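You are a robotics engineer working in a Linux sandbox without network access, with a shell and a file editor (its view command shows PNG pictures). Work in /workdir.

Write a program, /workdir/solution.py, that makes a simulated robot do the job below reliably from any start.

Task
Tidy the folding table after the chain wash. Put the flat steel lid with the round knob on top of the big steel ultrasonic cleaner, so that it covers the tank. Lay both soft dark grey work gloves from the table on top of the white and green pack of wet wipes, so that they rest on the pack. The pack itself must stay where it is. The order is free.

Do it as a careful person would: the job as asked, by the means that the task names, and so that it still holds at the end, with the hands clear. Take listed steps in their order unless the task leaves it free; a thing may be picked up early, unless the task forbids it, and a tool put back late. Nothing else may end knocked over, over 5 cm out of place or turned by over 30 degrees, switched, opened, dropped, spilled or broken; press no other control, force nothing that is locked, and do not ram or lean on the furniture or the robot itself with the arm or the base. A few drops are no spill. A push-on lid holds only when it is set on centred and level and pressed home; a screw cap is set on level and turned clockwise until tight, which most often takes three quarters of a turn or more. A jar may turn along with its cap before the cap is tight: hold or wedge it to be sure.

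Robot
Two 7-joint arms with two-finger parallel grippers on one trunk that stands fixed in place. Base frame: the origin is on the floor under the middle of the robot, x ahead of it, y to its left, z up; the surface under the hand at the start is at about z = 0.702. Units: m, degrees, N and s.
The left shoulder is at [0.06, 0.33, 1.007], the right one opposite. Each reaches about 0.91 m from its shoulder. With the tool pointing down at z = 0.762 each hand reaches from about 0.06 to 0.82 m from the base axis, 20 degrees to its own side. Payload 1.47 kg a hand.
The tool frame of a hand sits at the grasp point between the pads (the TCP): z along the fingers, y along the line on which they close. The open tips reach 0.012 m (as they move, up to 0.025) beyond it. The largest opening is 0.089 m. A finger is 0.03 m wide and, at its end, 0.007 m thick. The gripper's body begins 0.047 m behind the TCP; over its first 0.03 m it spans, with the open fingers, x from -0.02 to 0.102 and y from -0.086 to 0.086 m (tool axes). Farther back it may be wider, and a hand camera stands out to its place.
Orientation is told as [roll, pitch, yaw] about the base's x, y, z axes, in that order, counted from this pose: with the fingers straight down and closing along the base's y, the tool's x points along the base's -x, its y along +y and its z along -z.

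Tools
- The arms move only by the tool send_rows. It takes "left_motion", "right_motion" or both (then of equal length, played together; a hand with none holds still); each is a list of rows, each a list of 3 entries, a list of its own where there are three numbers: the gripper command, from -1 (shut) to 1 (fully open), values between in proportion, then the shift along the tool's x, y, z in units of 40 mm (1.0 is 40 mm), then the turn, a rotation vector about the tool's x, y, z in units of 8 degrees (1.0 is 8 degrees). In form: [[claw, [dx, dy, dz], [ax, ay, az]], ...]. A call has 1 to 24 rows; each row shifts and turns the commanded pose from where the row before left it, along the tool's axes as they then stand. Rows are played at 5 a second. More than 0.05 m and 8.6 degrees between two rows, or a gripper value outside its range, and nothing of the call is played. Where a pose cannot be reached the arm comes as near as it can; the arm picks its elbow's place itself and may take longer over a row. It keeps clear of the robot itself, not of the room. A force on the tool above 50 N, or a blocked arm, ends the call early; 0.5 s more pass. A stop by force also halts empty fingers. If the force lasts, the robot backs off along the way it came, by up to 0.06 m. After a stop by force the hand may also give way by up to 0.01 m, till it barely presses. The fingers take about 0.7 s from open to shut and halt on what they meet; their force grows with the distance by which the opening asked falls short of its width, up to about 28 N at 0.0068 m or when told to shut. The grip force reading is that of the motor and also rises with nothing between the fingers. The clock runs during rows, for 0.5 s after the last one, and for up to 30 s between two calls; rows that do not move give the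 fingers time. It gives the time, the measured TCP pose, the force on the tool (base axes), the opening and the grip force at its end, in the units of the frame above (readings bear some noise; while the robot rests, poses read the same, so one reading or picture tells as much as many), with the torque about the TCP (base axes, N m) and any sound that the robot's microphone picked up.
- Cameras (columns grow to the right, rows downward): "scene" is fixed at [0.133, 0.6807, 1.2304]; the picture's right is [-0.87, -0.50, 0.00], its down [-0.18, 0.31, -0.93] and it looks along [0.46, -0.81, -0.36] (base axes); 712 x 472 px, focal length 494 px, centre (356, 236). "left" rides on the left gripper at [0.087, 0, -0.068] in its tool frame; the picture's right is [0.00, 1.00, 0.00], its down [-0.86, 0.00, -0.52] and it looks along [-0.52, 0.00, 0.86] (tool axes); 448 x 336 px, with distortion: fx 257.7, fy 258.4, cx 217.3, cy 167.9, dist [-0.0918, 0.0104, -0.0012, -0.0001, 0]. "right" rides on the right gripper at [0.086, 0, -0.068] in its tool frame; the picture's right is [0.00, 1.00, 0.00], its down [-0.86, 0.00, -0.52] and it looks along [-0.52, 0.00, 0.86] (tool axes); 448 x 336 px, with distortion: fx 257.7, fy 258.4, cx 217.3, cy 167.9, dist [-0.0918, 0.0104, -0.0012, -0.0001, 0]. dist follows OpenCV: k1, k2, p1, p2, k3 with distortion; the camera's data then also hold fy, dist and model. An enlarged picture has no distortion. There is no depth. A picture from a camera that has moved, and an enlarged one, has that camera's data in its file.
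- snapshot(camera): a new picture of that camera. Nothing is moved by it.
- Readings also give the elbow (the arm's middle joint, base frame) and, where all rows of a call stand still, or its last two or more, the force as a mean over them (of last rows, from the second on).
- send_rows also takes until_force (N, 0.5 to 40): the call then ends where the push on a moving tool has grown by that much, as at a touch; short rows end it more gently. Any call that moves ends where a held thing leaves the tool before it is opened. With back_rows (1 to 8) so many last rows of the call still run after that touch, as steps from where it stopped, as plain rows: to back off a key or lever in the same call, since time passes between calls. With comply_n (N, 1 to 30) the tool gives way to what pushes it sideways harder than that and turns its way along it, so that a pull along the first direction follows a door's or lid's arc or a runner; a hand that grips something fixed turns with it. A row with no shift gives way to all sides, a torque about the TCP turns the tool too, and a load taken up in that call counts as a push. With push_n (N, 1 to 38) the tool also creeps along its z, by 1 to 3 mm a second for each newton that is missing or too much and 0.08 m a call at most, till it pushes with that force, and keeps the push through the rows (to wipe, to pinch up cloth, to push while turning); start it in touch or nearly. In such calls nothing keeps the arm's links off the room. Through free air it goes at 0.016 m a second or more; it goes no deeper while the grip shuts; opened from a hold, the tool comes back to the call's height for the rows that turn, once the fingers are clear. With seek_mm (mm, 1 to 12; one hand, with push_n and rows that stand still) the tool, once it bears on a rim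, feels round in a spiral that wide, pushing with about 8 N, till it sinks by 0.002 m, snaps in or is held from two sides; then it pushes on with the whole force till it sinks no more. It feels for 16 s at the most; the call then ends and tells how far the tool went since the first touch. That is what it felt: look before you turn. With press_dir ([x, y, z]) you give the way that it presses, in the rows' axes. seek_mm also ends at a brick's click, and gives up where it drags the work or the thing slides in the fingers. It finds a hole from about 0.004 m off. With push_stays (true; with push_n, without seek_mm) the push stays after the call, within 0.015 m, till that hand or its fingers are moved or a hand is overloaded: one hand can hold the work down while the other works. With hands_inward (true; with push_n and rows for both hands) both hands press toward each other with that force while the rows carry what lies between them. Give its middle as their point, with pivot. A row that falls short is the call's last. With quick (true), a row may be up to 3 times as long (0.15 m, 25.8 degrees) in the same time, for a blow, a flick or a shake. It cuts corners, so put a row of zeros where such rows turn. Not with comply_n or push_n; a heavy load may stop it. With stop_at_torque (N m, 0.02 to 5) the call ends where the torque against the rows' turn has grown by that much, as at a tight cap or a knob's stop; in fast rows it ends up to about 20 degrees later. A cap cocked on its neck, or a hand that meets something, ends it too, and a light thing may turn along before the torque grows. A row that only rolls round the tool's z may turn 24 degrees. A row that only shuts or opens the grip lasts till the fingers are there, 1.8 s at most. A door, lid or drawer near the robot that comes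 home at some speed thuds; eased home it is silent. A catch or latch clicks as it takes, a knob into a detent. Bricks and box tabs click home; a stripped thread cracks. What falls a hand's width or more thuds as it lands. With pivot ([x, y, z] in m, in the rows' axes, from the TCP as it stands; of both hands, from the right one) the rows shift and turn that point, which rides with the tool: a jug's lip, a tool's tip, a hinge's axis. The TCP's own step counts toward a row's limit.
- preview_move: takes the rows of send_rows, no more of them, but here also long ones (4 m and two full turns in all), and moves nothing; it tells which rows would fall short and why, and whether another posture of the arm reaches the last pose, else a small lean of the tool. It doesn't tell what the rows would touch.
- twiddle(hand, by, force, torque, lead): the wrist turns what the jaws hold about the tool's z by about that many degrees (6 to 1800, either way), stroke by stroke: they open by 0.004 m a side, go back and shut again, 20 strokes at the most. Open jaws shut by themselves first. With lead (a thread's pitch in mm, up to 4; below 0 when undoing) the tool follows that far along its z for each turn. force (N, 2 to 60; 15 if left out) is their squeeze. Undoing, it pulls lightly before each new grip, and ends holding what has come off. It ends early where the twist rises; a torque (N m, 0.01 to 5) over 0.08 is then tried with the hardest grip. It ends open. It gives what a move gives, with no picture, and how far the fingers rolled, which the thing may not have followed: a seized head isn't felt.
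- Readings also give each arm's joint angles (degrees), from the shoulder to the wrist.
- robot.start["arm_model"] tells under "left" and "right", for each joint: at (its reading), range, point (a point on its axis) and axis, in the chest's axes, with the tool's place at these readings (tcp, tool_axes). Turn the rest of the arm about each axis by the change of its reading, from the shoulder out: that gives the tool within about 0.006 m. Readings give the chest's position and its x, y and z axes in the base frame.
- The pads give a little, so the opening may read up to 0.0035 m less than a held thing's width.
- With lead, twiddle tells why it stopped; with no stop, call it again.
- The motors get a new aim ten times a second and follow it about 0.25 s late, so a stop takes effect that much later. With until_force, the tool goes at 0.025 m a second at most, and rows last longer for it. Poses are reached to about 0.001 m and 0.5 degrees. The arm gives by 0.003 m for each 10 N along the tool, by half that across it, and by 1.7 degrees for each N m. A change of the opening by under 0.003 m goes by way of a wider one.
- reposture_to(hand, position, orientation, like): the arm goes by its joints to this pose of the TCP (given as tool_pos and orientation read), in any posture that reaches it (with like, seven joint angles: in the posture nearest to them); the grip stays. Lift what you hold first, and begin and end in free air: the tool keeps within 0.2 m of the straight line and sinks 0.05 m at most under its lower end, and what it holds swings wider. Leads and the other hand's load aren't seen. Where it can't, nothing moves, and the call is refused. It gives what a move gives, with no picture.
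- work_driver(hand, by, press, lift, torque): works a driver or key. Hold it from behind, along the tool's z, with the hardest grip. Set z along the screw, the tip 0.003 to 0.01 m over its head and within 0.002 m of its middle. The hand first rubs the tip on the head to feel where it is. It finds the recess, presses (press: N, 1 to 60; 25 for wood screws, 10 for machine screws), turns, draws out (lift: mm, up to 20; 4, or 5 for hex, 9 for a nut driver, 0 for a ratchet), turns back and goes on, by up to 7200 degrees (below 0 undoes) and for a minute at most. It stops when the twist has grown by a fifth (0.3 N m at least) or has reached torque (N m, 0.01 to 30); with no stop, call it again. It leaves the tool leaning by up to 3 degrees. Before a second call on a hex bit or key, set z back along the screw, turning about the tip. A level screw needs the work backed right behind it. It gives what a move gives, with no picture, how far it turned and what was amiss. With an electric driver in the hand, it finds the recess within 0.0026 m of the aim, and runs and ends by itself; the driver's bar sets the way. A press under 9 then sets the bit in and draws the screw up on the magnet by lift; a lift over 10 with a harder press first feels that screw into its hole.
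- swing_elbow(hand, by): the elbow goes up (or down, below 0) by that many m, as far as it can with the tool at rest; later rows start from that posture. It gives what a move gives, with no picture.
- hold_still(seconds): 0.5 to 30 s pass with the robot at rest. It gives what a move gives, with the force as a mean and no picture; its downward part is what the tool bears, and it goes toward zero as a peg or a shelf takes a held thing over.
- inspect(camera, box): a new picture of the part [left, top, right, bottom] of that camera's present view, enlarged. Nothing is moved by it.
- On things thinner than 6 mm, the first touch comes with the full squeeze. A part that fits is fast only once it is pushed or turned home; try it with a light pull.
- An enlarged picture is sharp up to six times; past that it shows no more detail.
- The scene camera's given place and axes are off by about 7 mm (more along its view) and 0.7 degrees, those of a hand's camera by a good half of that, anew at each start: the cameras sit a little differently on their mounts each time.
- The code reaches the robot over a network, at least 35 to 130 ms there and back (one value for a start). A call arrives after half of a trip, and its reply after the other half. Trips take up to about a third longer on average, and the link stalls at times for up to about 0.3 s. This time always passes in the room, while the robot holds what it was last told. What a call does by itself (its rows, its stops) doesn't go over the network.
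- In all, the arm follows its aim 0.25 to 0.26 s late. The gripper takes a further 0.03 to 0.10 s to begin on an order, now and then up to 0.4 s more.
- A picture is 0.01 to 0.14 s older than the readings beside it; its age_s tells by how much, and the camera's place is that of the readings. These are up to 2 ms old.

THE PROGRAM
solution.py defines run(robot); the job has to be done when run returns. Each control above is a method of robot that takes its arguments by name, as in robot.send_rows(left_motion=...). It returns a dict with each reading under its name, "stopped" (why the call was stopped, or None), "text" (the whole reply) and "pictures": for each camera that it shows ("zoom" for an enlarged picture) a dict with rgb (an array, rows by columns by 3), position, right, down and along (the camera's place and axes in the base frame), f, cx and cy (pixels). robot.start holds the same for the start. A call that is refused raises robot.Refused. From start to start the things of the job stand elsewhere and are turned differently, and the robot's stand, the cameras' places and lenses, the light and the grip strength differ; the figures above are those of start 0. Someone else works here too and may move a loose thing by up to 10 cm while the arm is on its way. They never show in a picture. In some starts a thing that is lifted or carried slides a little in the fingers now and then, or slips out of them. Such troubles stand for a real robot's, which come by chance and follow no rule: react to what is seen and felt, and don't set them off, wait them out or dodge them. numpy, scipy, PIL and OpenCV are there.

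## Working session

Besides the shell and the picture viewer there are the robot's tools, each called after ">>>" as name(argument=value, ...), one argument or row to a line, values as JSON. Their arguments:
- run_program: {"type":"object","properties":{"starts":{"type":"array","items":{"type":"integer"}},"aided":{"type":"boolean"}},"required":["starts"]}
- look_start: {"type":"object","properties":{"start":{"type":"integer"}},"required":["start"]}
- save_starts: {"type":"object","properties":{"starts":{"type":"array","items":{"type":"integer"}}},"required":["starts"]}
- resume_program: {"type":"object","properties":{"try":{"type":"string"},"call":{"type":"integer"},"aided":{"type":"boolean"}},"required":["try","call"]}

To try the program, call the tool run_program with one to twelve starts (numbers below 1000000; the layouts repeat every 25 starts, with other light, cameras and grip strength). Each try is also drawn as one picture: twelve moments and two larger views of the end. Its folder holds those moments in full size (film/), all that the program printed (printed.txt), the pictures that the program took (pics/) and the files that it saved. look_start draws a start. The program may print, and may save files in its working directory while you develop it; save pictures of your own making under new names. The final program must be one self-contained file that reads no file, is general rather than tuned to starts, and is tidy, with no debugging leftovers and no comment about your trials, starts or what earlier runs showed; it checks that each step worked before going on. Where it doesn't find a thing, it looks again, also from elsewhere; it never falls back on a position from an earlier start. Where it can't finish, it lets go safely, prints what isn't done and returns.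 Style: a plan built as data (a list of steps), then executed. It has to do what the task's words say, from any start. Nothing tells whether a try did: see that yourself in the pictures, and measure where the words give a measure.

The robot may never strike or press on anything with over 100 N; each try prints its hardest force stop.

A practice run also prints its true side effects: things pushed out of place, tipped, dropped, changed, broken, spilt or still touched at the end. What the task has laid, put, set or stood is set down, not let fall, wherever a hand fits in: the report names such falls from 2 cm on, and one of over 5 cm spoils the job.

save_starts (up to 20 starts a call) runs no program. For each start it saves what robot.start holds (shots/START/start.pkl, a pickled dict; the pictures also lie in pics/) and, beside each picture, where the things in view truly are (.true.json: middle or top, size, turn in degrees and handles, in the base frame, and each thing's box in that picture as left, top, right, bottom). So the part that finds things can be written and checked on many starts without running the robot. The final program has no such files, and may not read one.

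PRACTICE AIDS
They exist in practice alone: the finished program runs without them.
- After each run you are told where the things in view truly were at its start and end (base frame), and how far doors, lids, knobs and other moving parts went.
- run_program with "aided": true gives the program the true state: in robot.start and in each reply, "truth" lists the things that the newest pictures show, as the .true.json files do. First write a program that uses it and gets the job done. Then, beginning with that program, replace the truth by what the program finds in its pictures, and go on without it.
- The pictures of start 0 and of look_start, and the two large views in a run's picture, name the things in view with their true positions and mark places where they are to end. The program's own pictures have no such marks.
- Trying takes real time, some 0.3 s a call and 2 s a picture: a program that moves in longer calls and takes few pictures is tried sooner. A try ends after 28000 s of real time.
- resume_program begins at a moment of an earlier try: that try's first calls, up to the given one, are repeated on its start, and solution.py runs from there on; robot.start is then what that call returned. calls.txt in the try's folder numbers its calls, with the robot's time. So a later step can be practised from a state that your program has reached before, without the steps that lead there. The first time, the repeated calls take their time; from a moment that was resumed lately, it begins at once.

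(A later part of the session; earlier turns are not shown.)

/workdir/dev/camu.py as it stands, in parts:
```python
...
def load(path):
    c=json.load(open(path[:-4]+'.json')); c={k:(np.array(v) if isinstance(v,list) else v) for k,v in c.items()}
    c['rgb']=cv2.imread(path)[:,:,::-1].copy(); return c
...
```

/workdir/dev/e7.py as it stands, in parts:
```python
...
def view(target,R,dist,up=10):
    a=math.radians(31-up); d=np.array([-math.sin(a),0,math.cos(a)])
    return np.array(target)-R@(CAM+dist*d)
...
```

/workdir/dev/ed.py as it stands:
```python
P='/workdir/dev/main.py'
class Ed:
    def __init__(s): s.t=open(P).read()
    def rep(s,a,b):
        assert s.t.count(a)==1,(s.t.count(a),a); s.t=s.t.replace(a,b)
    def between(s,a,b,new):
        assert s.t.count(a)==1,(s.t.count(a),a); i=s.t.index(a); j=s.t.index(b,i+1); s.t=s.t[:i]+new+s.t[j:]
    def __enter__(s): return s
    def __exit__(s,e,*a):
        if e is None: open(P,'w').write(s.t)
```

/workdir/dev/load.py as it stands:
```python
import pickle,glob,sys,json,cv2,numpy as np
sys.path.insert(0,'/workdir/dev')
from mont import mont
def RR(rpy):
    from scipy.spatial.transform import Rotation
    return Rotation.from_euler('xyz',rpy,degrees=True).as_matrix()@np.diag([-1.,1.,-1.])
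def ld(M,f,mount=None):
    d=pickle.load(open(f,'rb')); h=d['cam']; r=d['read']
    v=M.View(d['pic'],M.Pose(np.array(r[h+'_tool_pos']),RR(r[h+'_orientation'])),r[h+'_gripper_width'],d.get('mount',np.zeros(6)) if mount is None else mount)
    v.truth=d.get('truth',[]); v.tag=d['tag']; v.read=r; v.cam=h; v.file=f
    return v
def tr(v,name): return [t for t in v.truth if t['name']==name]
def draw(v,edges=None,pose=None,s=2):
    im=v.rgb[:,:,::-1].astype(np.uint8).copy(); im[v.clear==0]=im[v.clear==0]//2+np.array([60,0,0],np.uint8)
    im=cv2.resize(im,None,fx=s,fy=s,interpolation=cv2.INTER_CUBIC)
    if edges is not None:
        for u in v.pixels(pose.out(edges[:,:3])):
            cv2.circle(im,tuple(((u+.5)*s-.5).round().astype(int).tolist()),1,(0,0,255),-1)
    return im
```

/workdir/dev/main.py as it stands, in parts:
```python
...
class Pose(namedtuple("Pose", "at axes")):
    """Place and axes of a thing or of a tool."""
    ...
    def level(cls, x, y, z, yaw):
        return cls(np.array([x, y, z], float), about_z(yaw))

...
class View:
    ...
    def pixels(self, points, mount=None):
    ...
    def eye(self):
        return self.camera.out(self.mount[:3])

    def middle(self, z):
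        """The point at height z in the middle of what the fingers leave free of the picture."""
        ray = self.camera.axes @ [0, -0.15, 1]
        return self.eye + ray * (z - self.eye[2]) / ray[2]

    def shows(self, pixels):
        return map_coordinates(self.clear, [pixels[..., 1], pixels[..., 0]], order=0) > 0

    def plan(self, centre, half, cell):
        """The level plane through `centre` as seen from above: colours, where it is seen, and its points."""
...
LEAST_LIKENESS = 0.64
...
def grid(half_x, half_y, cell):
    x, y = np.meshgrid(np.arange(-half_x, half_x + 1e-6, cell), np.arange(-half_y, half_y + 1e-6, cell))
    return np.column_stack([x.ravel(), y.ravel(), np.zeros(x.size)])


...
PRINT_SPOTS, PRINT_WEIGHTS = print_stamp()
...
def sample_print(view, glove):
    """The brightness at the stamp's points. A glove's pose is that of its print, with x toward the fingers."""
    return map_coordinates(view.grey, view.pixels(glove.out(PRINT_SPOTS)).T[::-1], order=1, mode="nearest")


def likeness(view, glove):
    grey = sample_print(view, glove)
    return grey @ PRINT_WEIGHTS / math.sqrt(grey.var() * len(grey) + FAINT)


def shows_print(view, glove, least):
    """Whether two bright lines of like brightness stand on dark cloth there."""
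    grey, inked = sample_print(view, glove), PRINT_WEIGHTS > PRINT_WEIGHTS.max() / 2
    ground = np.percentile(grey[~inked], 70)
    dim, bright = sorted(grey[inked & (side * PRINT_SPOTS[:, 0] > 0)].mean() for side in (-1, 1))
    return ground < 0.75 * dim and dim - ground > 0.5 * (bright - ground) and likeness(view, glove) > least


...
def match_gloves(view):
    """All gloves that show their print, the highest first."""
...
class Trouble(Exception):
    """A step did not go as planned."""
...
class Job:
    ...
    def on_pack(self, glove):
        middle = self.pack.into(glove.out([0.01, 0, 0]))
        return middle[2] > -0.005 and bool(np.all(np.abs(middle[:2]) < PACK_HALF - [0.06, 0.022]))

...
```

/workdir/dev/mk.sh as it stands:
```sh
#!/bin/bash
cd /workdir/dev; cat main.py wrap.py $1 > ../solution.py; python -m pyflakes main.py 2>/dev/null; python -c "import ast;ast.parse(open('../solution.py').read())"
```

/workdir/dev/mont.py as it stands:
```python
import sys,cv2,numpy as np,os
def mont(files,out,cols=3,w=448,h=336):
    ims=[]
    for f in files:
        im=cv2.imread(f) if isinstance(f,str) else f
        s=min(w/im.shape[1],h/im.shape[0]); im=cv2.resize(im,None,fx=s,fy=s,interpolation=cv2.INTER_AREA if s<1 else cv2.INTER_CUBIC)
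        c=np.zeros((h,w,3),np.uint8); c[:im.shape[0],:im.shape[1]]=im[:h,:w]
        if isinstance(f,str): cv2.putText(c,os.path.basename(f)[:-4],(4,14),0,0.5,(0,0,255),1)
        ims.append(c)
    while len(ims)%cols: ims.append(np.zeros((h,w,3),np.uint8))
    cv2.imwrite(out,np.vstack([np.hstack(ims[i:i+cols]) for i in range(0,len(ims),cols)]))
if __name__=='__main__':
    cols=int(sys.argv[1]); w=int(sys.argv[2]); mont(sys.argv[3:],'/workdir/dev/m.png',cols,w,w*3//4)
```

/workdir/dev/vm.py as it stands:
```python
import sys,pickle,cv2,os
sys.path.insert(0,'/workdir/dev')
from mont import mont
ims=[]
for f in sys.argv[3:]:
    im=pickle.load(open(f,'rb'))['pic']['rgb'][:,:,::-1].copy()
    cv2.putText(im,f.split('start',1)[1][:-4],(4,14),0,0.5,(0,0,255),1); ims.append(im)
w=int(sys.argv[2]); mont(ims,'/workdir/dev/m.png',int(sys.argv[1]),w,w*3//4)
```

View /workdir/dev/m.png

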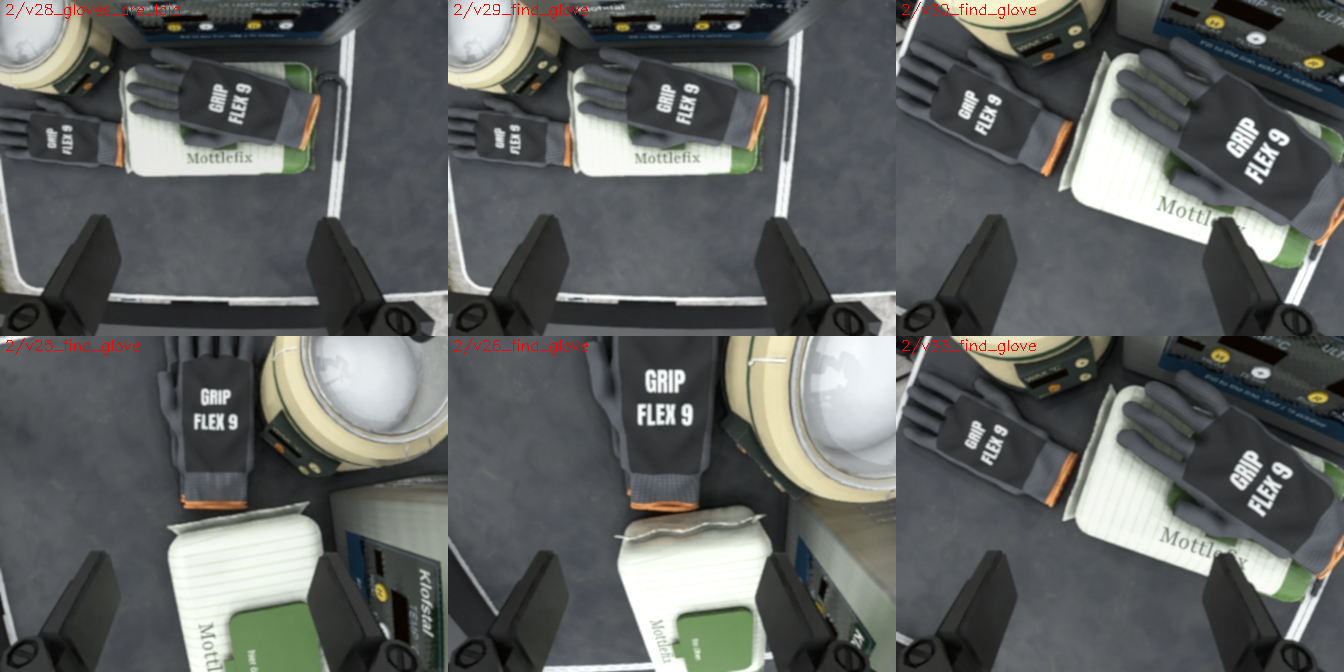

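```bash
cd /workdir/dev; cat > t20.py <<'E'
import sys; from load import *
import main as M
for f in sys.argv[1:]:
    v=ld(M,f); print(f.split('/')[-1],np.round(v.eye,3))
    for g in M.match_gloves(v): print('   ',np.round(g.at*1000),round(g.yaw),round(M.likeness(v,g),2))
    print('   truth',[t['centre'] for t in tr(v,'work glove')])
E
R=/workdir/runs/030_start2; python t20.py $R/v2[89]*.pkl $R/v3[0-3]*.pkl $R/v2[3-6]*.pkl
```

```text
v28_gloves_are_laid.pkl [ 0.52  -0.048  1.122]
    [543. -59. 813.] 77 0.92
    [568.  80. 743.] 20 0.65
    [491. 205. 728.] 85 0.92
   truth [[0.542, -0.056, 0.8], [0.494, 0.214, 0.71]]
v29_find_glove.pkl [ 0.52  -0.049  1.122]
    [543. -59. 813.] 77 0.92
    [567.  79. 744.] 20 0.65
    [491. 205. 728.] 85 0.93
   truth [[0.542, -0.056, 0.8], [0.494, 0.214, 0.71]]
v30_find_glove.pkl [0.498 0.048 1.012]
    [542. -59. 809.] 76 0.88
    [490. 209. 722.] 85 0.92
   truth [[0.542, -0.056, 0.8], [0.494, 0.214, 0.71]]
v31_gloves_are_laid.pkl [ 0.521 -0.048  1.119]
    [543. -60. 813.] 77 0.92
    [567.  78. 744.] 21 0.66
    [491. 204. 727.] 85 0.92
   truth [[0.542, -0.056, 0.8], [0.494, 0.214, 0.71]]
v32_find_glove.pkl [ 0.521 -0.047  1.119]
    [543. -60. 813.] 77 0.92
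    [567.  78. 747.] 21 0.65
    [491. 206. 726.] 85 0.92
   truth [[0.542, -0.056, 0.8], [0.494, 0.214, 0.71]]
v33_find_glove.pkl [0.492 0.048 1.016]
    [543. -58. 810.] 76 0.88
    [491. 209. 723.] 85 0.92
   truth [[0.542, -0.056, 0.8], [0.494, 0.214, 0.71]]
v23_gloves_are_laid.pkl [ 0.515 -0.051  1.119]
    [509. 192. 745.] 82 0.92
   truth [[0.506, 0.204, 0.726], [0.501, 0.212, 0.71]]
v24_find_glove.pkl [ 0.515 -0.05   1.12 ]
    [509. 192. 746.] 82 0.92
   truth [[0.506, 0.204, 0.726], [0.501, 0.212, 0.71]]
v25_find_glove.pkl [0.499 0.116 1.012]
    [508. 198. 739.] 82 0.92
   truth [[0.506, 0.204, 0.726], [0.501, 0.212, 0.71]]
v26_find_glove.pkl [0.514 0.223 0.959]
    [509. 199. 739.] 81 0.89
   truth [[0.506, 0.204, 0.726], [0.501, 0.212, 0.71]]
```

```bash
cd /workdir/dev; ls ../runs | wc -l; ls ../runs/*/v*glove*.pkl | wc -l; ls ../runs/*/v*gloves_are*.pkl | wc -l; for d in ../runs/*; do n=$(ls $d/v*glove*.pkl 2>/dev/null | wc -l); [ $n -gt 0 ] && echo -n "$(basename $d):$n "; done; echo; df -h /workdir | tail -1
```

```text
44
632
86
009_start1:12 009_start2:12 009_start3:12 009_start4:12 012_start0:46 013_start0:50 013_start1:46 013_start2:52 014_start22:83 014_start7:48 021_start10:16 021_start5:85 021_start6:11 021_start7:13 021_start8:12 021_start9:51 029_start11:5 029_start12:4 029_start13:5 029_start14:5 029_start2:4 029_start22:4 030_start2:44 
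/dev/vda        252G  2.7G   79G   4% /
```

```bash
cd /workdir/dev; cat > t21.py <<'E'
import sys,os; from load import *
import main as M
from multiprocessing import Pool
from scipy.ndimage import map_coordinates
M.LEAST_LIKENESS=0.5
G=M.grid(0.08,0.06,0.001); n1=161; n2=121
def one(f):
    try: v=ld(M,f)
    except Exception as e: return []
    out=[]
    T=[np.array(t['centre']) for t in tr(v,'work glove')]
    for g in M.match_gloves(v):
        ray=(g.at-v.eye)/np.linalg.norm(g.at-v.eye)
        d=min([np.linalg.norm(np.cross(t+[0,0,.008]-v.eye,ray)) for t in T],default=9)
        px=v.pixels(g.out(G))
        patch=np.stack([map_coordinates(v.rgb[...,c],px.T[::-1],order=1,mode='nearest') for c in range(3)],-1).reshape(n2,n1,3).astype(np.uint8)
        out.append(dict(f=f,at=g.at,yaw=g.yaw,like=M.likeness(v,g),d=d,patch=patch,seen=v.shows(px).reshape(n2,n1),dist=np.linalg.norm(g.at-v.eye)))
    return out
fs=[f for f in sorted(glob.glob('../runs/0[23]*/v*glove*.pkl')+glob.glob('../runs/009*/v*glove*.pkl')+glob.glob('../runs/01*/v*glove*.pkl')[::3])]
print(len(fs))
with Pool(2) as p: R=sum(p.map(one,fs),[])
pickle.dump(R,open('cands.pkl','wb')); print(len(R))
E
time timeout 570 python t21.py
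```

```text
416multiprocessing.pool.RemoteTraceback: 
"""
Traceback (most recent call last):
  File "/workdir/dev/t21.py", line 12, in one
    for g in M.match_gloves(v):
             ~~~~~~~~~~~~~~^^^
  File "/workdir/dev/main.py", line 407, in match_gloves
    rgb, seen, points = view.plan(view.middle(z), min(0.45, view.eye[2] - z), cell)
                        ~~~~~~~~~^^^^^^^^^^^^^^^^^^^^^^^^^^^^^^^^^^^^^^^^^^^^^^^^^^
  File "/workdir/dev/main.py", line 157, in plan
    return cv2.remap(source, pixels, None, cv2.INTER_LINEAR), self.shows(pixels), points
           ~~~~~~~~~^^^^^^^^^^^^^^^^^^^^^^^^^^^^^^^^^^^^^^^^
cv2.error: OpenCV(4.12.0) /io/opencv/modules/imgproc/src/imgwarp.cpp:1703: error: (-215:Assertion failed) !_map1.empty() in function 'remap'

"""

The above exception was the direct cause of the following exception:

Traceback (most recent call last):
  File "/workdir/dev/t21.py", line 21, in <module>
    with Pool(2) as p: R=sum(p.map(one,fs),[])
                             ~~~~~^^^^^^^^
cv2.error: OpenCV(4.12.0) /io/opencv/modules/imgproc/src/imgwarp.cpp:1703: error: (-215:Assertion failed) !_map1.empty() in function 'remap'


real	3m37.946s
user	5m50.229s
sys	0m8.724s
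```

```bash
cd /workdir/dev; python - <<'E'
from ed import Ed
with Ed() as e:
    e.rep("view.plan(view.middle(z), min(0.45, view.eye[2] - z), cell)","view.plan(view.middle(z), np.clip(view.eye[2] - z, 0.1, 0.45), cell)")
E
sed -i 's/^    out=\[\]$/    out=[]\n    if v.eye[2]<0.9: return []/' t21.py; export OMP_NUM_THREADS=1 OPENBLAS_NUM_THREADS=1; time timeout 575 python t21.py
```

```text
416
634
real	5m48.679s
user	10m42.561s
sys	0m15.136s
```

```bash
cd /workdir/dev; cat > t22.py <<'E'
from load import *
R=pickle.load(open('cands.pkl','rb'))
true=[r for r in R if r['d']<0.035]; false=[r for r in R if r['d']>=0.035]
print(len(true),len(false))
print('true',np.percentile([r['like'] for r in true],[0,1,2,5,10,25,50]).round(2))
print('false',np.sort([r['like'] for r in false])[::-1][:60].round(2))
def sheet(rs,name,cols=10):
    ims=[]
    for r in rs:
        im=r['patch'][:,:,::-1].copy(); im[~r['seen']]//=3
        cv2.putText(im,f"{r['like']:.2f} {r['d']*1000:.0f} {r['f'].split('/')[2][:3]}/{r['f'].split('start')[1].split('/')[0]}",(2,12),0,0.4,(0,0,255),1); ims.append(im)
    while len(ims)%cols: ims.append(ims[0]*0)
    cv2.imwrite(name,np.vstack([np.hstack(ims[i:i+cols]) for i in range(0,len(ims),cols)]))
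sheet(sorted(true,key=lambda r:r['like'])[:40]+sorted(false,key=lambda r:-r['like'])[:40],'m.png')
E
python t22.py
```

```text
528 106
true [0.51 0.54 0.54 0.57 0.6  0.69 0.87]
false [0.66 0.66 0.66 0.66 0.66 0.65 0.65 0.65 0.65 0.65 0.65 0.65 0.65 0.65
 0.65 0.65 0.65 0.65 0.65 0.65 0.65 0.65 0.65 0.64 0.64 0.64 0.64 0.64
 0.62 0.62 0.62 0.61 0.6  0.59 0.58 0.58 0.58 0.58 0.57 0.57 0.57 0.57
 0.57 0.57 0.57 0.57 0.57 0.57 0.57 0.57 0.57 0.57 0.57 0.57 0.56 0.56
 0.56 0.56 0.56 0.56]
```

View /workdir/dev/m.png

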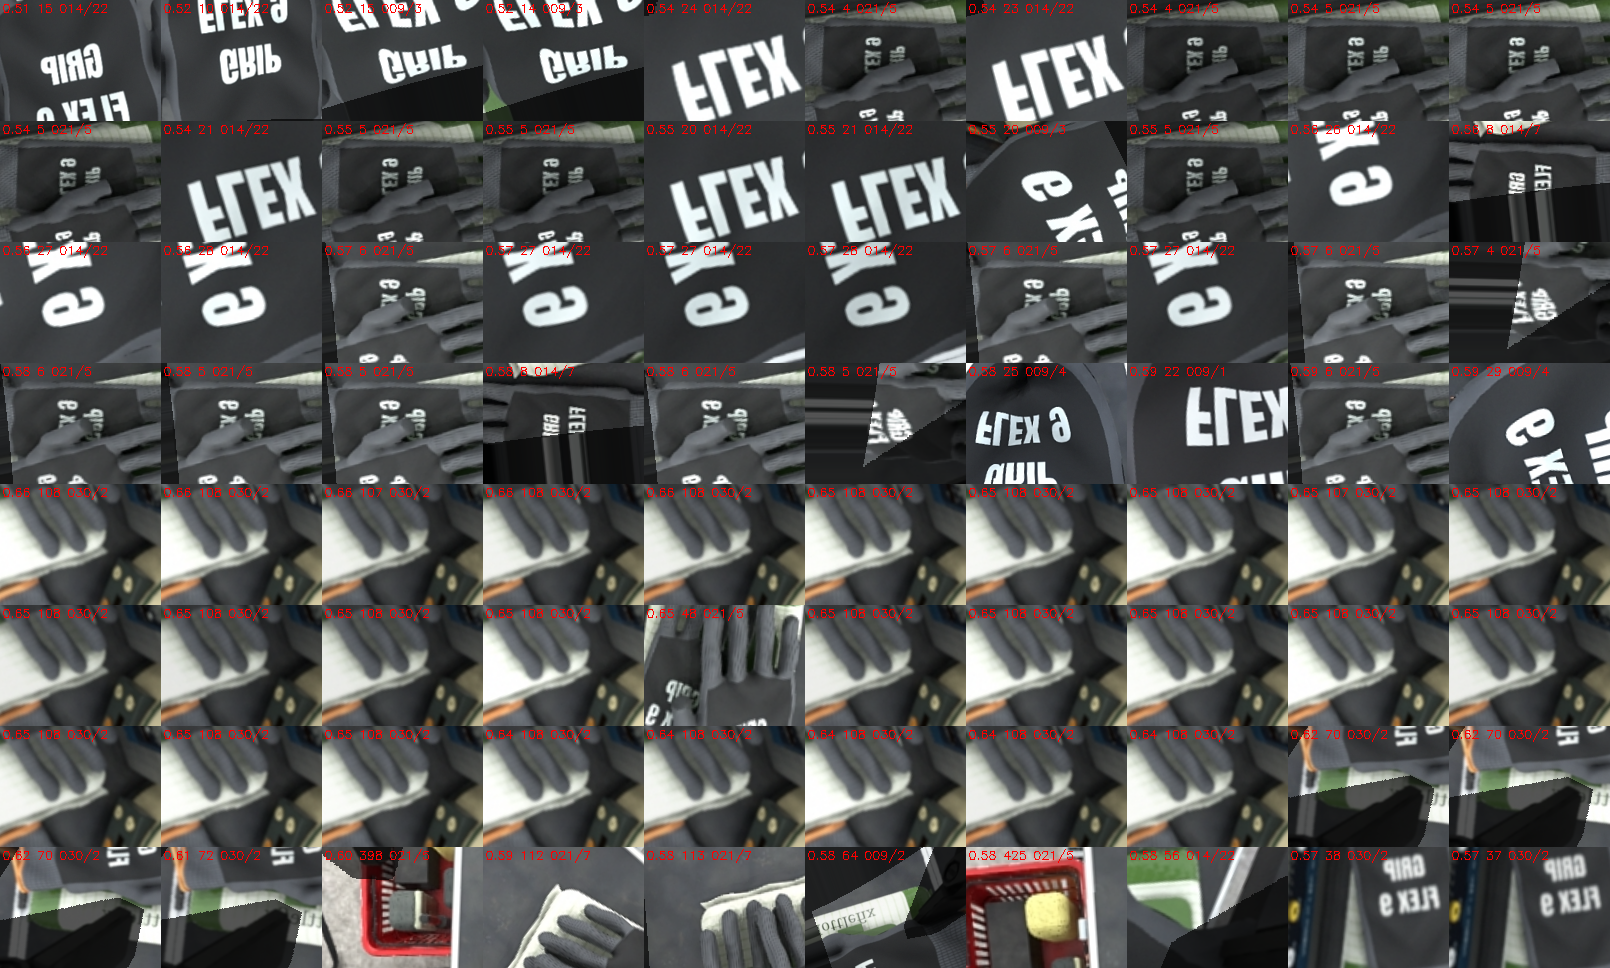

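```bash
cd /workdir/dev; cat > t23.py <<'E'
from load import *
import main as M
R=pickle.load(open('cands.pkl','rb'))
G=M.grid(0.08,0.06,0.001).reshape(121,161,3); x,y=G[...,0],G[...,1]
words=[(-0.0209,-0.0043,-0.0237,0.0226),(0.0054,0.0218,-0.0153,0.0153)]
ink=sum((x>a)&(x<b)&(y>c)&(y<d) for a,b,c,d in words)>0
ring=(np.abs(x)<0.04)&(np.abs(y)<0.033)&((np.abs(x)>0.027)|(np.abs(y)>0.028))
for r in R:
    g=r['patch'].mean(2); ground=np.median(g[ring]); br=g[ink].mean()
    r['q']=np.percentile(g[ring],85)/br
    r['q9']=np.percentile(g[ring],92)/br
for k in('q','q9'):
  for nm,sel in(('true>.8',lambda r:r['d']<.035 and r['like']>.8),('true.64-.8',lambda r:r['d']<.035 and .64<r['like']<=.8),('true<.64',lambda r:r['d']<.035 and r['like']<=.64),('false>.6',lambda r:r['d']>=.035 and r['like']>.6),('false<.6',lambda r:r['d']>=.035 and r['like']<=.6)):
    q=[r[k] for r in R if sel(r)]; print(k,nm,len(q),np.percentile(q,[0,5,25,50,75,95,100]).round(2))
exec(open('t22.py').read().split("def sheet")[1].split("sheet(sorted")[0].join(["def sheet",""]))
sheet(sorted([r for r in R if r['d']<.035 and .62<r['like']<.8],key=lambda r:r['like'])[::2][:40]+[r for r in R if r['d']>=.035 and r['q']<0.75][:30],'m.png')
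E
python t23.py
```

```text
q true>.8 353 [0.3  0.32 0.34 0.35 0.37 0.41 0.5 ]
q true.64-.8 67 [0.32 0.36 0.43 0.49 0.66 1.03 1.14]
q true<.64 108 [0.33 0.34 0.5  0.65 0.81 1.22 1.31]
q false>.6 32 [0.61 0.61 0.76 0.77 0.78 0.8  0.86]
q false<.6 74 [0.57 0.65 0.78 0.82 1.19 1.21 1.27]
q9 true>.8 353 [0.31 0.32 0.35 0.36 0.38 0.42 0.57]
q9 true.64-.8 67 [0.36 0.38 0.44 0.65 0.89 1.28 1.51]
q9 true<.64 108 [0.34 0.58 0.83 0.9  1.15 1.33 1.66]
q9 false>.6 32 [0.68 0.7  1.05 1.07 1.1  1.13 1.16]
q9 false<.6 74 [0.62 0.77 0.85 1.12 1.57 1.59 1.63]
```

View /workdir/dev/m.png

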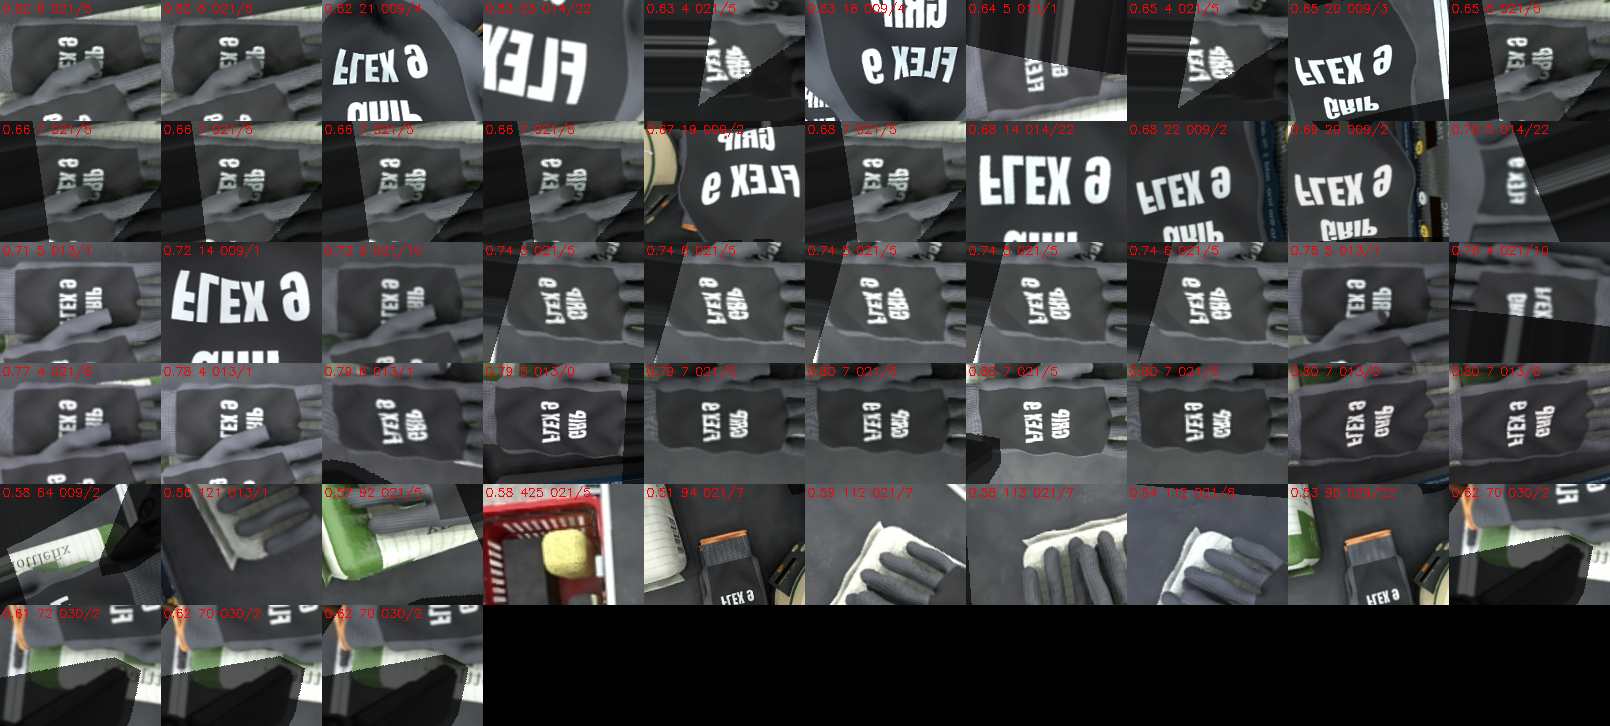

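```bash
cd /workdir/dev; python - <<'E'
from ed import Ed
with Ed() as e:
    e.rep('''def sample_print(view, glove):
    """The brightness at the stamp's points. A glove's pose is that of its print, with x toward the fingers."""
    return map_coordinates(view.grey, view.pixels(glove.out(PRINT_SPOTS)).T[::-1], order=1, mode="nearest")
''','''def sample_print(view, glove, spots=PRINT_SPOTS):
    """The brightness at the stamp's points. A glove's pose is that of its print, with x toward the fingers."""
    return map_coordinates(view.grey, view.pixels(glove.out(spots)).T[::-1], order=1, mode="nearest")
''')
    e.rep('''def fit_print(views''','''def has_dark_margin(view, glove):
    """Whether cloth lies all round the print. It does not where the white pack shows between a glove's fingers."""
    spots = grid(0.04, 0.033, 0.002)
    margin = sample_print(view, glove, spots[np.any(np.abs(spots[:, :2]) > [0.027, 0.028], axis=1)])
    return np.percentile(margin, 92) < 0.6 * sample_print(view, glove)[PRINT_WEIGHTS > 0].mean()


def fit_print(views''')
    e.rep('''    """All gloves that show their print, the highest first."""''','''    """The gloves that show their print, two at the most, the higher one first."""''')
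    e.rep('''        if plausible and shows_print(view, glove, LEAST_LIKENESS):
            gloves.append(glove)
    return sorted(gloves, key=lambda glove: -glove.at[2])''','''        if plausible and shows_print(view, glove, LEAST_LIKENESS if has_dark_margin(view, glove) else 0.78):
            gloves.append(glove)
    return sorted(gloves[:2], key=lambda glove: -glove.at[2])''')
    e.rep('''        return len(self.laid) >= 2

    def spot_loose_glove(self, view):
        return next((glove for glove in match_gloves(view) if not self.on_pack(glove)), None)
''','''        return len(self.laid) == 2

    def spot_loose_glove(self, view):
        """The highest glove that is not on the pack; places that a close look has not borne out come last."""
        loose = [glove for glove in match_gloves(view) if not self.on_pack(glove)]
        return min(loose, default=None,
                   key=lambda glove: sum(np.linalg.norm(glove.at - place) < 0.03 for place in self.doubted))
''')
    e.rep('''            if not close:
                raise Trouble("the glove is not where it was")''','''            if not close:
                self.doubted.append(glove.at)
                raise Trouble("the glove is not where it was")''')
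    e.rep("        self.blocked_grips = []\n        self.skew","        self.blocked_grips, self.doubted = [], []\n        self.skew")
E
cat > t24.py <<'E'
from load import *
import main as M
R=pickle.load(open('cands.pkl','rb')); cache={}
import collections; C=collections.Counter()
for r in R:
    if r['like']<0.6: continue
    v=ld(M,r['f']); g=M.Pose.level(*r['at'],r['yaw'])
    C[(r['d']<.035, '>.78' if r['like']>.78 else '>.64' if r['like']>.64 else '<', bool(M.has_dark_margin(v,g)))]+=1
for k in sorted(C): print(k,C[k])
E
python t24.py; R=/workdir/runs/030_start2; python t20.py $R/v29*.pkl; ./mk.sh
```

```text
(np.False_, '<', False) 5
(np.False_, '>.64', False) 27
(np.True_, '<', False) 59
(np.True_, '<', True) 2
(np.True_, '>.64', False) 37
(np.True_, '>.64', True) 12
(np.True_, '>.78', False) 2
(np.True_, '>.78', True) 369
v29_find_glove.pkl [ 0.52  -0.049  1.122]
    [543. -59. 813.] 77 0.92
    [491. 205. 728.] 85 0.93
   truth [[0.542, -0.056, 0.8], [0.494, 0.214, 0.71]]
```

>>> run_program(
  starts=[2,11,12,13,15,19],
  aided=true,
)

```text
start 2: the program ran to its end; ended at 202 s after 105 calls; force stops 0; side effects: none; picture: runs/031_start2/film.png
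truly, at the start (base frame, m): steel lid middle [0.449, -0.467, 0.716], turned 79.0 degrees; cleaner rim top [0.718, -0.061, 0.964], turned -88.0 degrees; work glove middle [0.506, 0.204, 0.726]; wet wipes pack middle [0.521, -0.047, 0.744], turned -88.0 degrees; work glove middle [0.501, 0.212, 0.71]; wire dipping basket middle [0.655, 0.209, 0.97], turned -90.0 degrees; wipes flap middle [0.532, -0.055, 0.791], turned to -0.0 degrees (shut 0.0, open 150.0); time button middle [0.635, -0.125, 0.802], slid to -0.0 (shut 0.0, open 0.002); run button middle [0.634, -0.088, 0.802], slid to -0.0 (shut 0.0, open 0.002); length of bicycle chain middle [0.456, -0.2, 0.705], turned 0.0 degrees; temperature button middle [0.632, -0.031, 0.802], slid to -0.0 (shut 0.0, open 0.002); dome lid middle [0.655, 0.209, 0.833], turned -90.0 degrees; three chain link middle [0.482, -0.2, 0.705], turned to -0.0 degrees (shut 0.0, open 80.0); twenty-four chain link middle [0.469, -0.247, 0.705], turned to -0.0 degrees (shut 0.0, open 80.0); heat button middle [0.631, 0.007, 0.802], slid to -0.0 (shut 0.0, open 0.002); five chain link middle [0.507, -0.2, 0.705], turned to -0.0 degrees (shut 0.0, open 80.0)
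truly, at the end (base frame, m): steel lid middle [0.718, -0.061, 0.969], turned -178.0 degrees; cleaner rim top [0.718, -0.061, 0.964], turned -88.0 degrees; work glove middle [0.546, -0.056, 0.8]; wet wipes pack middle [0.521, -0.047, 0.744], turned -88.0 degrees; work glove middle [0.493, -0.067, 0.812]; wire dipping basket middle [0.655, 0.209, 0.97], turned -90.0 degrees
truly, parts that move: wipes flap turns from 0 (shut) to 150 (open) degrees: -0 at the start, -0 to -0 on the way, -0 at the end; time button slides from 0 (shut) to 2 (open) mm: -0 at the start, -0 to -0 on the way, -0 at the end; run button slides from 0 (shut) to 2 (open) mm: -0 at the start, -0 to -0 on the way, -0 at the end; temperature button slides from 0 (shut) to 2 (open) mm: -0 at the start, -0 to -0 on the way, -0 at the end; three chain link turns from 0 (shut) to 80 (open) degrees: -0 at the start, -0 to -0 on the way, -0 at the end; twenty-four chain link turns from 0 (shut) to 80 (open) degrees: -0 at the start, -0 to -0 on the way, -0 at the end; heat button slides from 0 (shut) to 2 (open) mm: -0 at the start, -0 to -0 on the way, -0 at the end; five chain link turns from 0 (shut) to 80 (open) degrees: -0 at the start, -0 to -0 on the way, -0 at the end
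The lid covers the tank and both gloves lie on the pack.

start 11: the program ran to its end; ended at 244 s after 125 calls; force stops 0; side effects: none; picture: runs/031_start11/film.png
truly, at the start (base frame, m): steel lid middle [0.608, -0.3, 0.716], turned -90.0 degrees; cleaner rim top [0.718, -0.011, 0.964], turned -88.0 degrees; work glove middle [0.506, 0.254, 0.726]; wet wipes pack middle [0.31, -0.069, 0.744], turned 90.0 degrees; work glove middle [0.501, 0.262, 0.71]; wire dipping basket middle [0.655, 0.259, 0.97], turned -90.0 degrees; wipes flap middle [0.299, -0.061, 0.791], turned to -0.0 degrees (shut 0.0, open 150.0); dome lid middle [0.655, 0.259, 0.833], turned -90.0 degrees; heat button middle [0.631, 0.057, 0.802], slid to -0.0 (shut 0.0, open 0.002); temperature button middle [0.632, 0.019, 0.802], slid to -0.0 (shut 0.0, open 0.002)
truly, at the end (base frame, m): steel lid middle [0.719, -0.012, 0.969], turned 2.0 degrees; cleaner rim top [0.718, -0.011, 0.964], turned -88.0 degrees; work glove middle [0.346, -0.082, 0.799]; wet wipes pack middle [0.31, -0.069, 0.744], turned 90.0 degrees; work glove middle [0.274, -0.048, 0.806]; wire dipping basket middle [0.655, 0.259, 0.97], turned -90.0 degrees
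truly, parts that move: wipes flap turns from 0 (shut) to 150 (open) degrees: -0 at the start, -0 to -0 on the way, -0 at the end; heat button slides from 0 (shut) to 2 (open) mm: -0 at the start, -0 to -0 on the way, -0 at the end; temperature button slides from 0 (shut) to 2 (open) mm: -0 at the start, -0 to -0 on the way, -0 at the end; drain valve turns from 0 (shut) to 90 (open) degrees: -0 at the start, -0 to -0 on the way, 0 at the end; time button slides from 0 (shut) to 2 (open) mm: -0 at the start, -0 to -0 on the way, -0 at the end; fifteen chain link turns from 0 (shut) to 80 (open) degrees: -0 at the start, -0 to -0 on the way, -0 at the end; seventeen chain link turns from 0 (shut) to 80 (open) degrees: -0 at the start, -0 to -0 on the way, -0 at the end; nineteen chain link turns from 0 (shut) to 80 (open) degrees: -0 at the start, -0 to -0 on the way, -0 at the end
put the lid on the cleaner: the knob is not between the fingers
put the lid on the cleaner: while letting go, stopped in row 1 (right hand): the held thing left the tool; the commanded pose is now the measured one
The lid covers the tank and both gloves lie on the pack.

start 12: the program ran to its end; ended at 185 s after 95 calls; force stops 0; side effects: none; picture: runs/031_start12/film.png
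truly, at the start (base frame, m): steel lid middle [0.608, -0.35, 0.716], turned -90.0 degrees; cleaner rim top [0.718, -0.061, 0.964], turned -88.0 degrees; work glove middle [0.506, 0.204, 0.726]; wet wipes pack middle [0.393, -0.071, 0.744], turned -161.0 degrees; work glove middle [0.501, 0.212, 0.71]; wire dipping basket middle [0.655, 0.209, 0.97], turned -90.0 degrees; wipes flap middle [0.389, -0.084, 0.791], turned to -0.0 degrees (shut 0.0, open 150.0); dome lid middle [0.655, 0.209, 0.833], turned -90.0 degrees; time button middle [0.635, -0.125, 0.802], slid to -0.0 (shut 0.0, open 0.002); run button middle [0.634, -0.088, 0.802], slid to -0.0 (shut 0.0, open 0.002); heat button middle [0.631, 0.007, 0.802], slid to -0.0 (shut 0.0, open 0.002)
truly, at the end (base frame, m): steel lid middle [0.718, -0.061, 0.969], turned 2.0 degrees; cleaner rim top [0.718, -0.061, 0.964], turned -88.0 degrees; work glove middle [0.395, -0.109, 0.8]; wet wipes pack middle [0.393, -0.071, 0.744], turned -161.0 degrees; work glove middle [0.367, -0.051, 0.81]; wire dipping basket middle [0.655, 0.209, 0.97], turned -90.0 degrees
truly, parts that move: wipes flap turns from 0 (shut) to 150 (open) degrees: -0 at the start, -0 to -0 on the way, -0 at the end; time button slides from 0 (shut) to 2 (open) mm: -0 at the start, -0 to -0 on the way, -0 at the end; run button slides from 0 (shut) to 2 (open) mm: -0 at the start, -0 to -0 on the way, -0 at the end; heat button slides from 0 (shut) to 2 (open) mm: -0 at the start, -0 to -0 on the way, -0 at the end; drain valve turns from 0 (shut) to 90 (open) degrees: -0 at the start, -0 to -0 on the way, 0 at the end; seventeen chain link turns from 0 (shut) to 80 (open) degrees: -0 at the start, -0 to -0 on the way, -0 at the end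; fifteen chain link turns from 0 (shut) to 80 (open) degrees: -0 at the start, -0 to -0 on the way, -0 at the end; nineteen chain link turns from 0 (shut) to 80 (open) degrees: -0 at the start, -0 to -0 on the way, -0 at the end
The lid covers the tank and both gloves lie on the pack.

start 13: the program ran to its end; ended at 194 s after 99 calls; force stops 0; side effects: none; picture: runs/031_start13/film.png
truly, at the start (base frame, m): steel lid middle [0.658, -0.3, 0.716], turned -90.0 degrees; cleaner rim top [0.768, -0.011, 0.964], turned -88.0 degrees; work glove middle [0.556, 0.254, 0.726]; wet wipes pack middle [0.343, -0.016, 0.744], turned 98.0 degrees; work glove middle [0.551, 0.262, 0.71]; wipes flap middle [0.331, -0.01, 0.791], turned to -0.0 degrees (shut 0.0, open 150.0); wire dipping basket middle [0.705, 0.259, 0.97], turned -90.0 degrees; length of bicycle chain middle [0.506, -0.15, 0.705], turned 0.0 degrees
truly, at the end (base frame, m): steel lid middle [0.768, -0.013, 0.969], turned 2.0 degrees; cleaner rim top [0.768, -0.011, 0.964], turned -88.0 degrees; work glove middle [0.305, -0.012, 0.8]; wet wipes pack middle [0.343, -0.016, 0.744], turned 98.0 degrees; work glove middle [0.361, 0.007, 0.811]
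truly, parts that move: wipes flap turns from 0 (shut) to 150 (open) degrees: -0 at the start, -0 to -0 on the way, -0 at the end; drain valve turns from 0 (shut) to 90 (open) degrees: -0 at the start, -0 to -0 on the way, 0 at the end; time button slides from 0 (shut) to 2 (open) mm: -0 at the start, -0 to -0 on the way, -0 at the end; run button slides from 0 (shut) to 2 (open) mm: -0 at the start, -0 to -0 on the way, -0 at the end; sixteen chain link turns from 0 (shut) to 80 (open) degrees: 0 at the start, 0 to 0 on the way, 0 at the end; fifteen chain link turns from 0 (shut) to 80 (open) degrees: -0 at the start, -0 to -0 on the way, -0 at the end; seventeen chain link turns from 0 (shut) to 80 (open) degrees: -0 at the start, -0 to -0 on the way, -0 at the end; eighteen chain link turns from 0 (shut) to 80 (open) degrees: -0 at the start, -0 to -0 on the way, -0 at the end
The lid covers the tank and both gloves lie on the pack.

start 15: the program ran to its end; ended at 217 s after 116 calls; force stops 0; side effects: none; picture: runs/031_start15/film.png
truly, at the start (base frame, m): steel lid middle [0.488, -0.417, 0.716], turned -179.0 degrees; cleaner rim top [0.718, -0.061, 0.964], turned -88.0 degrees; work glove middle [0.506, 0.204, 0.726]; wet wipes pack middle [0.521, -0.047, 0.744], turned -88.0 degrees; work glove middle [0.501, 0.212, 0.71]; wire dipping basket middle [0.655, 0.209, 0.97], turned -90.0 degrees; wipes flap middle [0.532, -0.055, 0.791], turned to -0.0 degrees (shut 0.0, open 150.0); dome lid middle [0.655, 0.209, 0.833], turned -90.0 degrees; heat button middle [0.631, 0.007, 0.802], slid to -0.0 (shut 0.0, open 0.002)
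truly, at the end (base frame, m): steel lid middle [0.718, -0.06, 0.969], turned -178.0 degrees; cleaner rim top [0.718, -0.061, 0.964], turned -88.0 degrees; work glove middle [0.547, -0.057, 0.8]; wet wipes pack middle [0.521, -0.047, 0.744], turned -88.0 degrees; work glove middle [0.493, -0.067, 0.812]; wire dipping basket middle [0.655, 0.209, 0.97], turned -90.0 degrees
truly, parts that move: wipes flap turns from 0 (shut) to 150 (open) degrees: -0 at the start, -0 to -0 on the way, -0 at the end; heat button slides from 0 (shut) to 2 (open) mm: -0 at the start, -0 to -0 on the way, -0 at the end; twenty-four chain link turns from 0 (shut) to 80 (open) degrees: -0 at the start, -0 to -0 on the way, -0 at the end; twenty-three chain link turns from 0 (shut) to 80 (open) degrees: 0 at the start, 0 to 0 on the way, 0 at the end; twenty-one chain link turns from 0 (shut) to 80 (open) degrees: 0 at the start, 0 to 0 on the way, 0 at the end; nineteen chain link turns from 0 (shut) to 80 (open) degrees: -0 at the start, -0 to -0 on the way, -0 at the end; seventeen chain link turns from 0 (shut) to 80 (open) degrees: -0 at the start, -0 to -0 on the way, -0 at the end; fifteen chain link turns from 0 (shut) to 80 (open) degrees: -0 at the start, -0 to -0 on the way, -0 at the end
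put the lid on the cleaner: the lid is not where it was
The lid covers the tank and both gloves lie on the pack.

start 19: the program ran to its end; ended at 211 s after 109 calls; force stops 0; side effects: none; picture: runs/031_start19/film.png
truly, at the start (base frame, m): steel lid middle [0.45, -0.452, 0.716], turned 168.0 degrees; cleaner rim top [0.718, -0.061, 0.964], turned -88.0 degrees; work glove middle [0.506, 0.204, 0.726]; wet wipes pack middle [0.521, -0.047, 0.744], turned -88.0 degrees; work glove middle [0.501, 0.212, 0.71]; wire dipping basket middle [0.655, 0.209, 0.97], turned -90.0 degrees; wipes flap middle [0.532, -0.055, 0.791], turned to -0.0 degrees (shut 0.0, open 150.0)
truly, at the end (base frame, m): steel lid middle [0.717, -0.06, 0.969], turned -178.0 degrees; cleaner rim top [0.718, -0.061, 0.964], turned -88.0 degrees; work glove middle [0.547, -0.05, 0.8]; wet wipes pack middle [0.521, -0.047, 0.744], turned -88.0 degrees; work glove middle [0.49, -0.065, 0.811]; wire dipping basket middle [0.655, 0.209, 0.97], turned -90.0 degrees
truly, parts that move: wipes flap turns from 0 (shut) to 150 (open) degrees: -0 at the start, -0 to -0 on the way, -0 at the end; twenty-four chain link turns from 0 (shut) to 80 (open) degrees: -0 at the start, -0 to -0 on the way, -0 at the end; twenty-three chain link turns from 0 (shut) to 80 (open) degrees: 0 at the start, 0 to 0 on the way, 0 at the end; twenty-one chain link turns from 0 (shut) to 80 (open) degrees: 0 at the start, 0 to 0 on the way, 0 at the end; nineteen chain link turns from 0 (shut) to 80 (open) degrees: -0 at the start, -0 to -0 on the way, -0 at the end; seventeen chain link turns from 0 (shut) to 80 (open) degrees: -0 at the start, -0 to -0 on the way, -0 at the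 end; five chain link turns from 0 (shut) to 80 (open) degrees: -0 at the start, -0 to -0 on the way, -0 at the end; fifteen chain link turns from 0 (shut) to 80 (open) degrees: -0 at the start, -0 to -0 on the way, -0 at the end
lay both gloves on the pack: the cuff has not arched up between the fingers
The lid covers the tank and both gloves lie on the pack.
```

```bash
cd /workdir; cp dev/main.py dev/main_v4.py; grep -vE "look_at|pic " runs/031_start11/log.txt | cut -c1-230 | sed -n '/STEP find_lid/,/seat_lid/p' | head -40; echo; grep -vE "look_at|pic " runs/031_start19/log.txt | cut -c1-215 | grep -E "pinch|recover|STEP (choose_sw|choose_cuff|find_glove)"; cd dev; python vm.py 3 448 $(for s in 2 11 12 13 15 19; do ls /workdir/runs/031_start$s/v*gloves_are_laid.pkl | tail -1; done)
```

```text
STEP find_lid lid=([607.5, -299.4, 710.7], 0.1, 0.5)
STEP choose_knob_grip [([-2.8, 2.8, 28.0], -45.0, 20.0), ([716.9, -11.4, 965.0], 92.0, 0.0)]
  grasp_lid>travel 7 t 39.9 [604.2, -295.7, 795.8] [0.4, 20.5, 135.3] F [0.2, 0.0, -0.1] w 0.0547  
  grasp_lid 2 t 41.2 [604.1, -295.8, 774.9] [0.0, 20.2, 135.3] F [-0.9, -0.7, -1.0] w 0.0547  
  grasp_lid 12 t 44.2 [604.7, -297.1, 740.2] [0.1, 20.6, 135.2] F [-0.2, -0.7, -1.2] w 0.0547  
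  grasp_lid 4 t 46.5 [604.6, -297.0, 740.1] [0.1, 20.5, 135.3] F [0.4, -0.1, 0.5] w 0.0235  
STEP grasp_lid lid=([607.3, -298.5, 710.5], 0.1, 0.5)
  carry_lid 3 t 47.8 [604.2, -296.4, 780.1] [0.1, 20.6, 135.3] F [0.3, 0.2, -0.2] w 0.0  [('lid', [610, -297, 716], -91.0, 0)]
TROUBLE carry_lid the knob is not between the fingers
  recover 6 t 50.7 [605.3, -296.5, 780.9] [-0.1, 20.7, 135.2] F [0.6, -0.8, 0.3] w 0.0 stopped in row 1 (right hand): the held thing left the tool; the commanded pose is now the 
TROUBLE recover stopped in row 1 (right hand): the held thing left the tool; the commanded pose is now the measured one
STEP lid_is_seated lid=([607.3, -298.5, 710.5], 0.1, 0.5) False
STEP find_lid lid=([609.6, -296.2, 711.0], -0.7, 0.4)
STEP choose_knob_grip [([-2.8, 2.8, 28.0], -45.0, 20.0), ([716.9, -11.4, 965.0], 92.0, 0.0)]
  grasp_lid>travel 7 t 69.5 [606.8, -293.4, 797.8] [0.1, 20.5, 134.3] F [-0.3, -0.5, -0.1] w 0.0548  
  grasp_lid 2 t 71.5 [606.8, -293.6, 773.7] [0.1, 20.5, 134.3] F [0.2, -0.4, 0.0] w 0.0548  
  grasp_lid 12 t 74.6 [605.7, -292.1, 740.0] [0.4, 20.1, 134.4] F [-0.1, 0.2, -0.1] w 0.0548  
  grasp_lid 4 t 76.7 [605.8, -292.0, 740.0] [0.3, 20.2, 134.4] F [-0.3, 0.3, 1.5] w 0.0237  
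STEP grasp_lid lid=([609.7, -295.7, 710.7], -0.7, 0.3)
  carry_lid 3 t 78.0 [605.4, -292.6, 779.8] [0.4, 20.0, 134.4] F [-0.6, -0.3, -2.8] w 0.0237  [('lid', [610, -297, 756], -91.0, 0)]
  carry_lid 6 t 80.1 [605.0, -292.4, 930.2] [0.3, 20.0, 134.5] F [0.9, -0.8, -3.3] w 0.023  [('lid', [609, -297, 903], -95.0, 2)]
  carry_lid>travel 19 t 84.7 [714.3, -16.0, 1034.5] [0.2, 20.0, -132.9] F [-0.2, 0.1, -2.9] w 0.023  [('lid', [718, -12, 1001], -4.0, 2)]
STEP carry_lid lid=([609.7, -295.7, 710.7], -0.7, 0.3)
  seat_lid 2 t 86.2 [715.4, -17.2, 1019.3] [-1.0, 21.8, -127.5] F [0.8, -0.3, -2.4] w 0.023  [('lid', [719, -12, 986], 2.0, 1)]

STEP find_glove cuff=([494.0, 99.5, 735.8], 81.6, 0.0)
STEP choose_cuff_grip [([498.1, 127.3, 733.4], 81.6, 9.0), 6.2]
STEP choose_cuff_grip [([498.1, 127.3, 733.4], 81.6, 9.0), 6.2]
STEP choose_sweep [-1000.0]
  pinch_cuff 11 t 105.5 [459.8, 129.6, 744.3] [0.1, 9.1, -98.7] F [-0.2, -0.1, 0.0] w 0.0121  [('gl', [478, 207, 734], 0.763), ('gl', [477, 217, 710], 0.72)]
STEP pinch_cuff cuff=([494.0, 99.5, 735.8], 81.6, 0.0)
STEP find_glove cuff=([444.0, 117.3, 717.0], 73.5, 0.0)
STEP choose_cuff_grip [([454.2, 151.8, 714.0], 73.5, 0.0), 9.2]
STEP choose_cuff_grip [([454.2, 151.8, 714.0], 73.5, 0.0), 9.2]
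STEP choose_sweep [-1000.0]
  pinch_cuff 11 t 146.5 [417.3, 161.9, 727.5] [0.1, 0.1, -106.3] F [0.5, -0.3, -0.1] w 0.0181  [('gl', [440, 226, 710], 0.72)]
TROUBLE pinch_cuff the cuff has not arched up between the fingers
  recover 9 t 151.2 [416.7, 162.6, 726.6] [0.1, -0.3, -106.4] F [-0.2, -0.4, -0.3] w 0.089  [('gl', [440, 227, 710], 0.72)]
  recover 6 t 153.0 [416.1, 163.3, 846.5] [0.1, -0.4, -106.3] F [0.2, 0.8, -0.2] w 0.089  
STEP recover
STEP find_glove cuff=([405.6, 128.2, 717.2], 72.5, 0.0)
STEP choose_cuff_grip [([416.4, 162.6, 714.0], 72.5, 0.0), 21.7]
STEP choose_cuff_grip [([416.4, 162.6, 714.0], 72.5, 0.0), 21.7]
STEP choose_sweep [-1000.0]
  pinch_cuff 11 t 178.3 [379.2, 174.8, 727.5] [0.1, 0.1, -107.8] F [0.0, 0.5, -0.9] w 0.0162  [('gl', [403, 240, 714], 0.733)]
STEP pinch_cuff cuff=([405.6, 128.2, 717.2], 72.5, 0.0)
```

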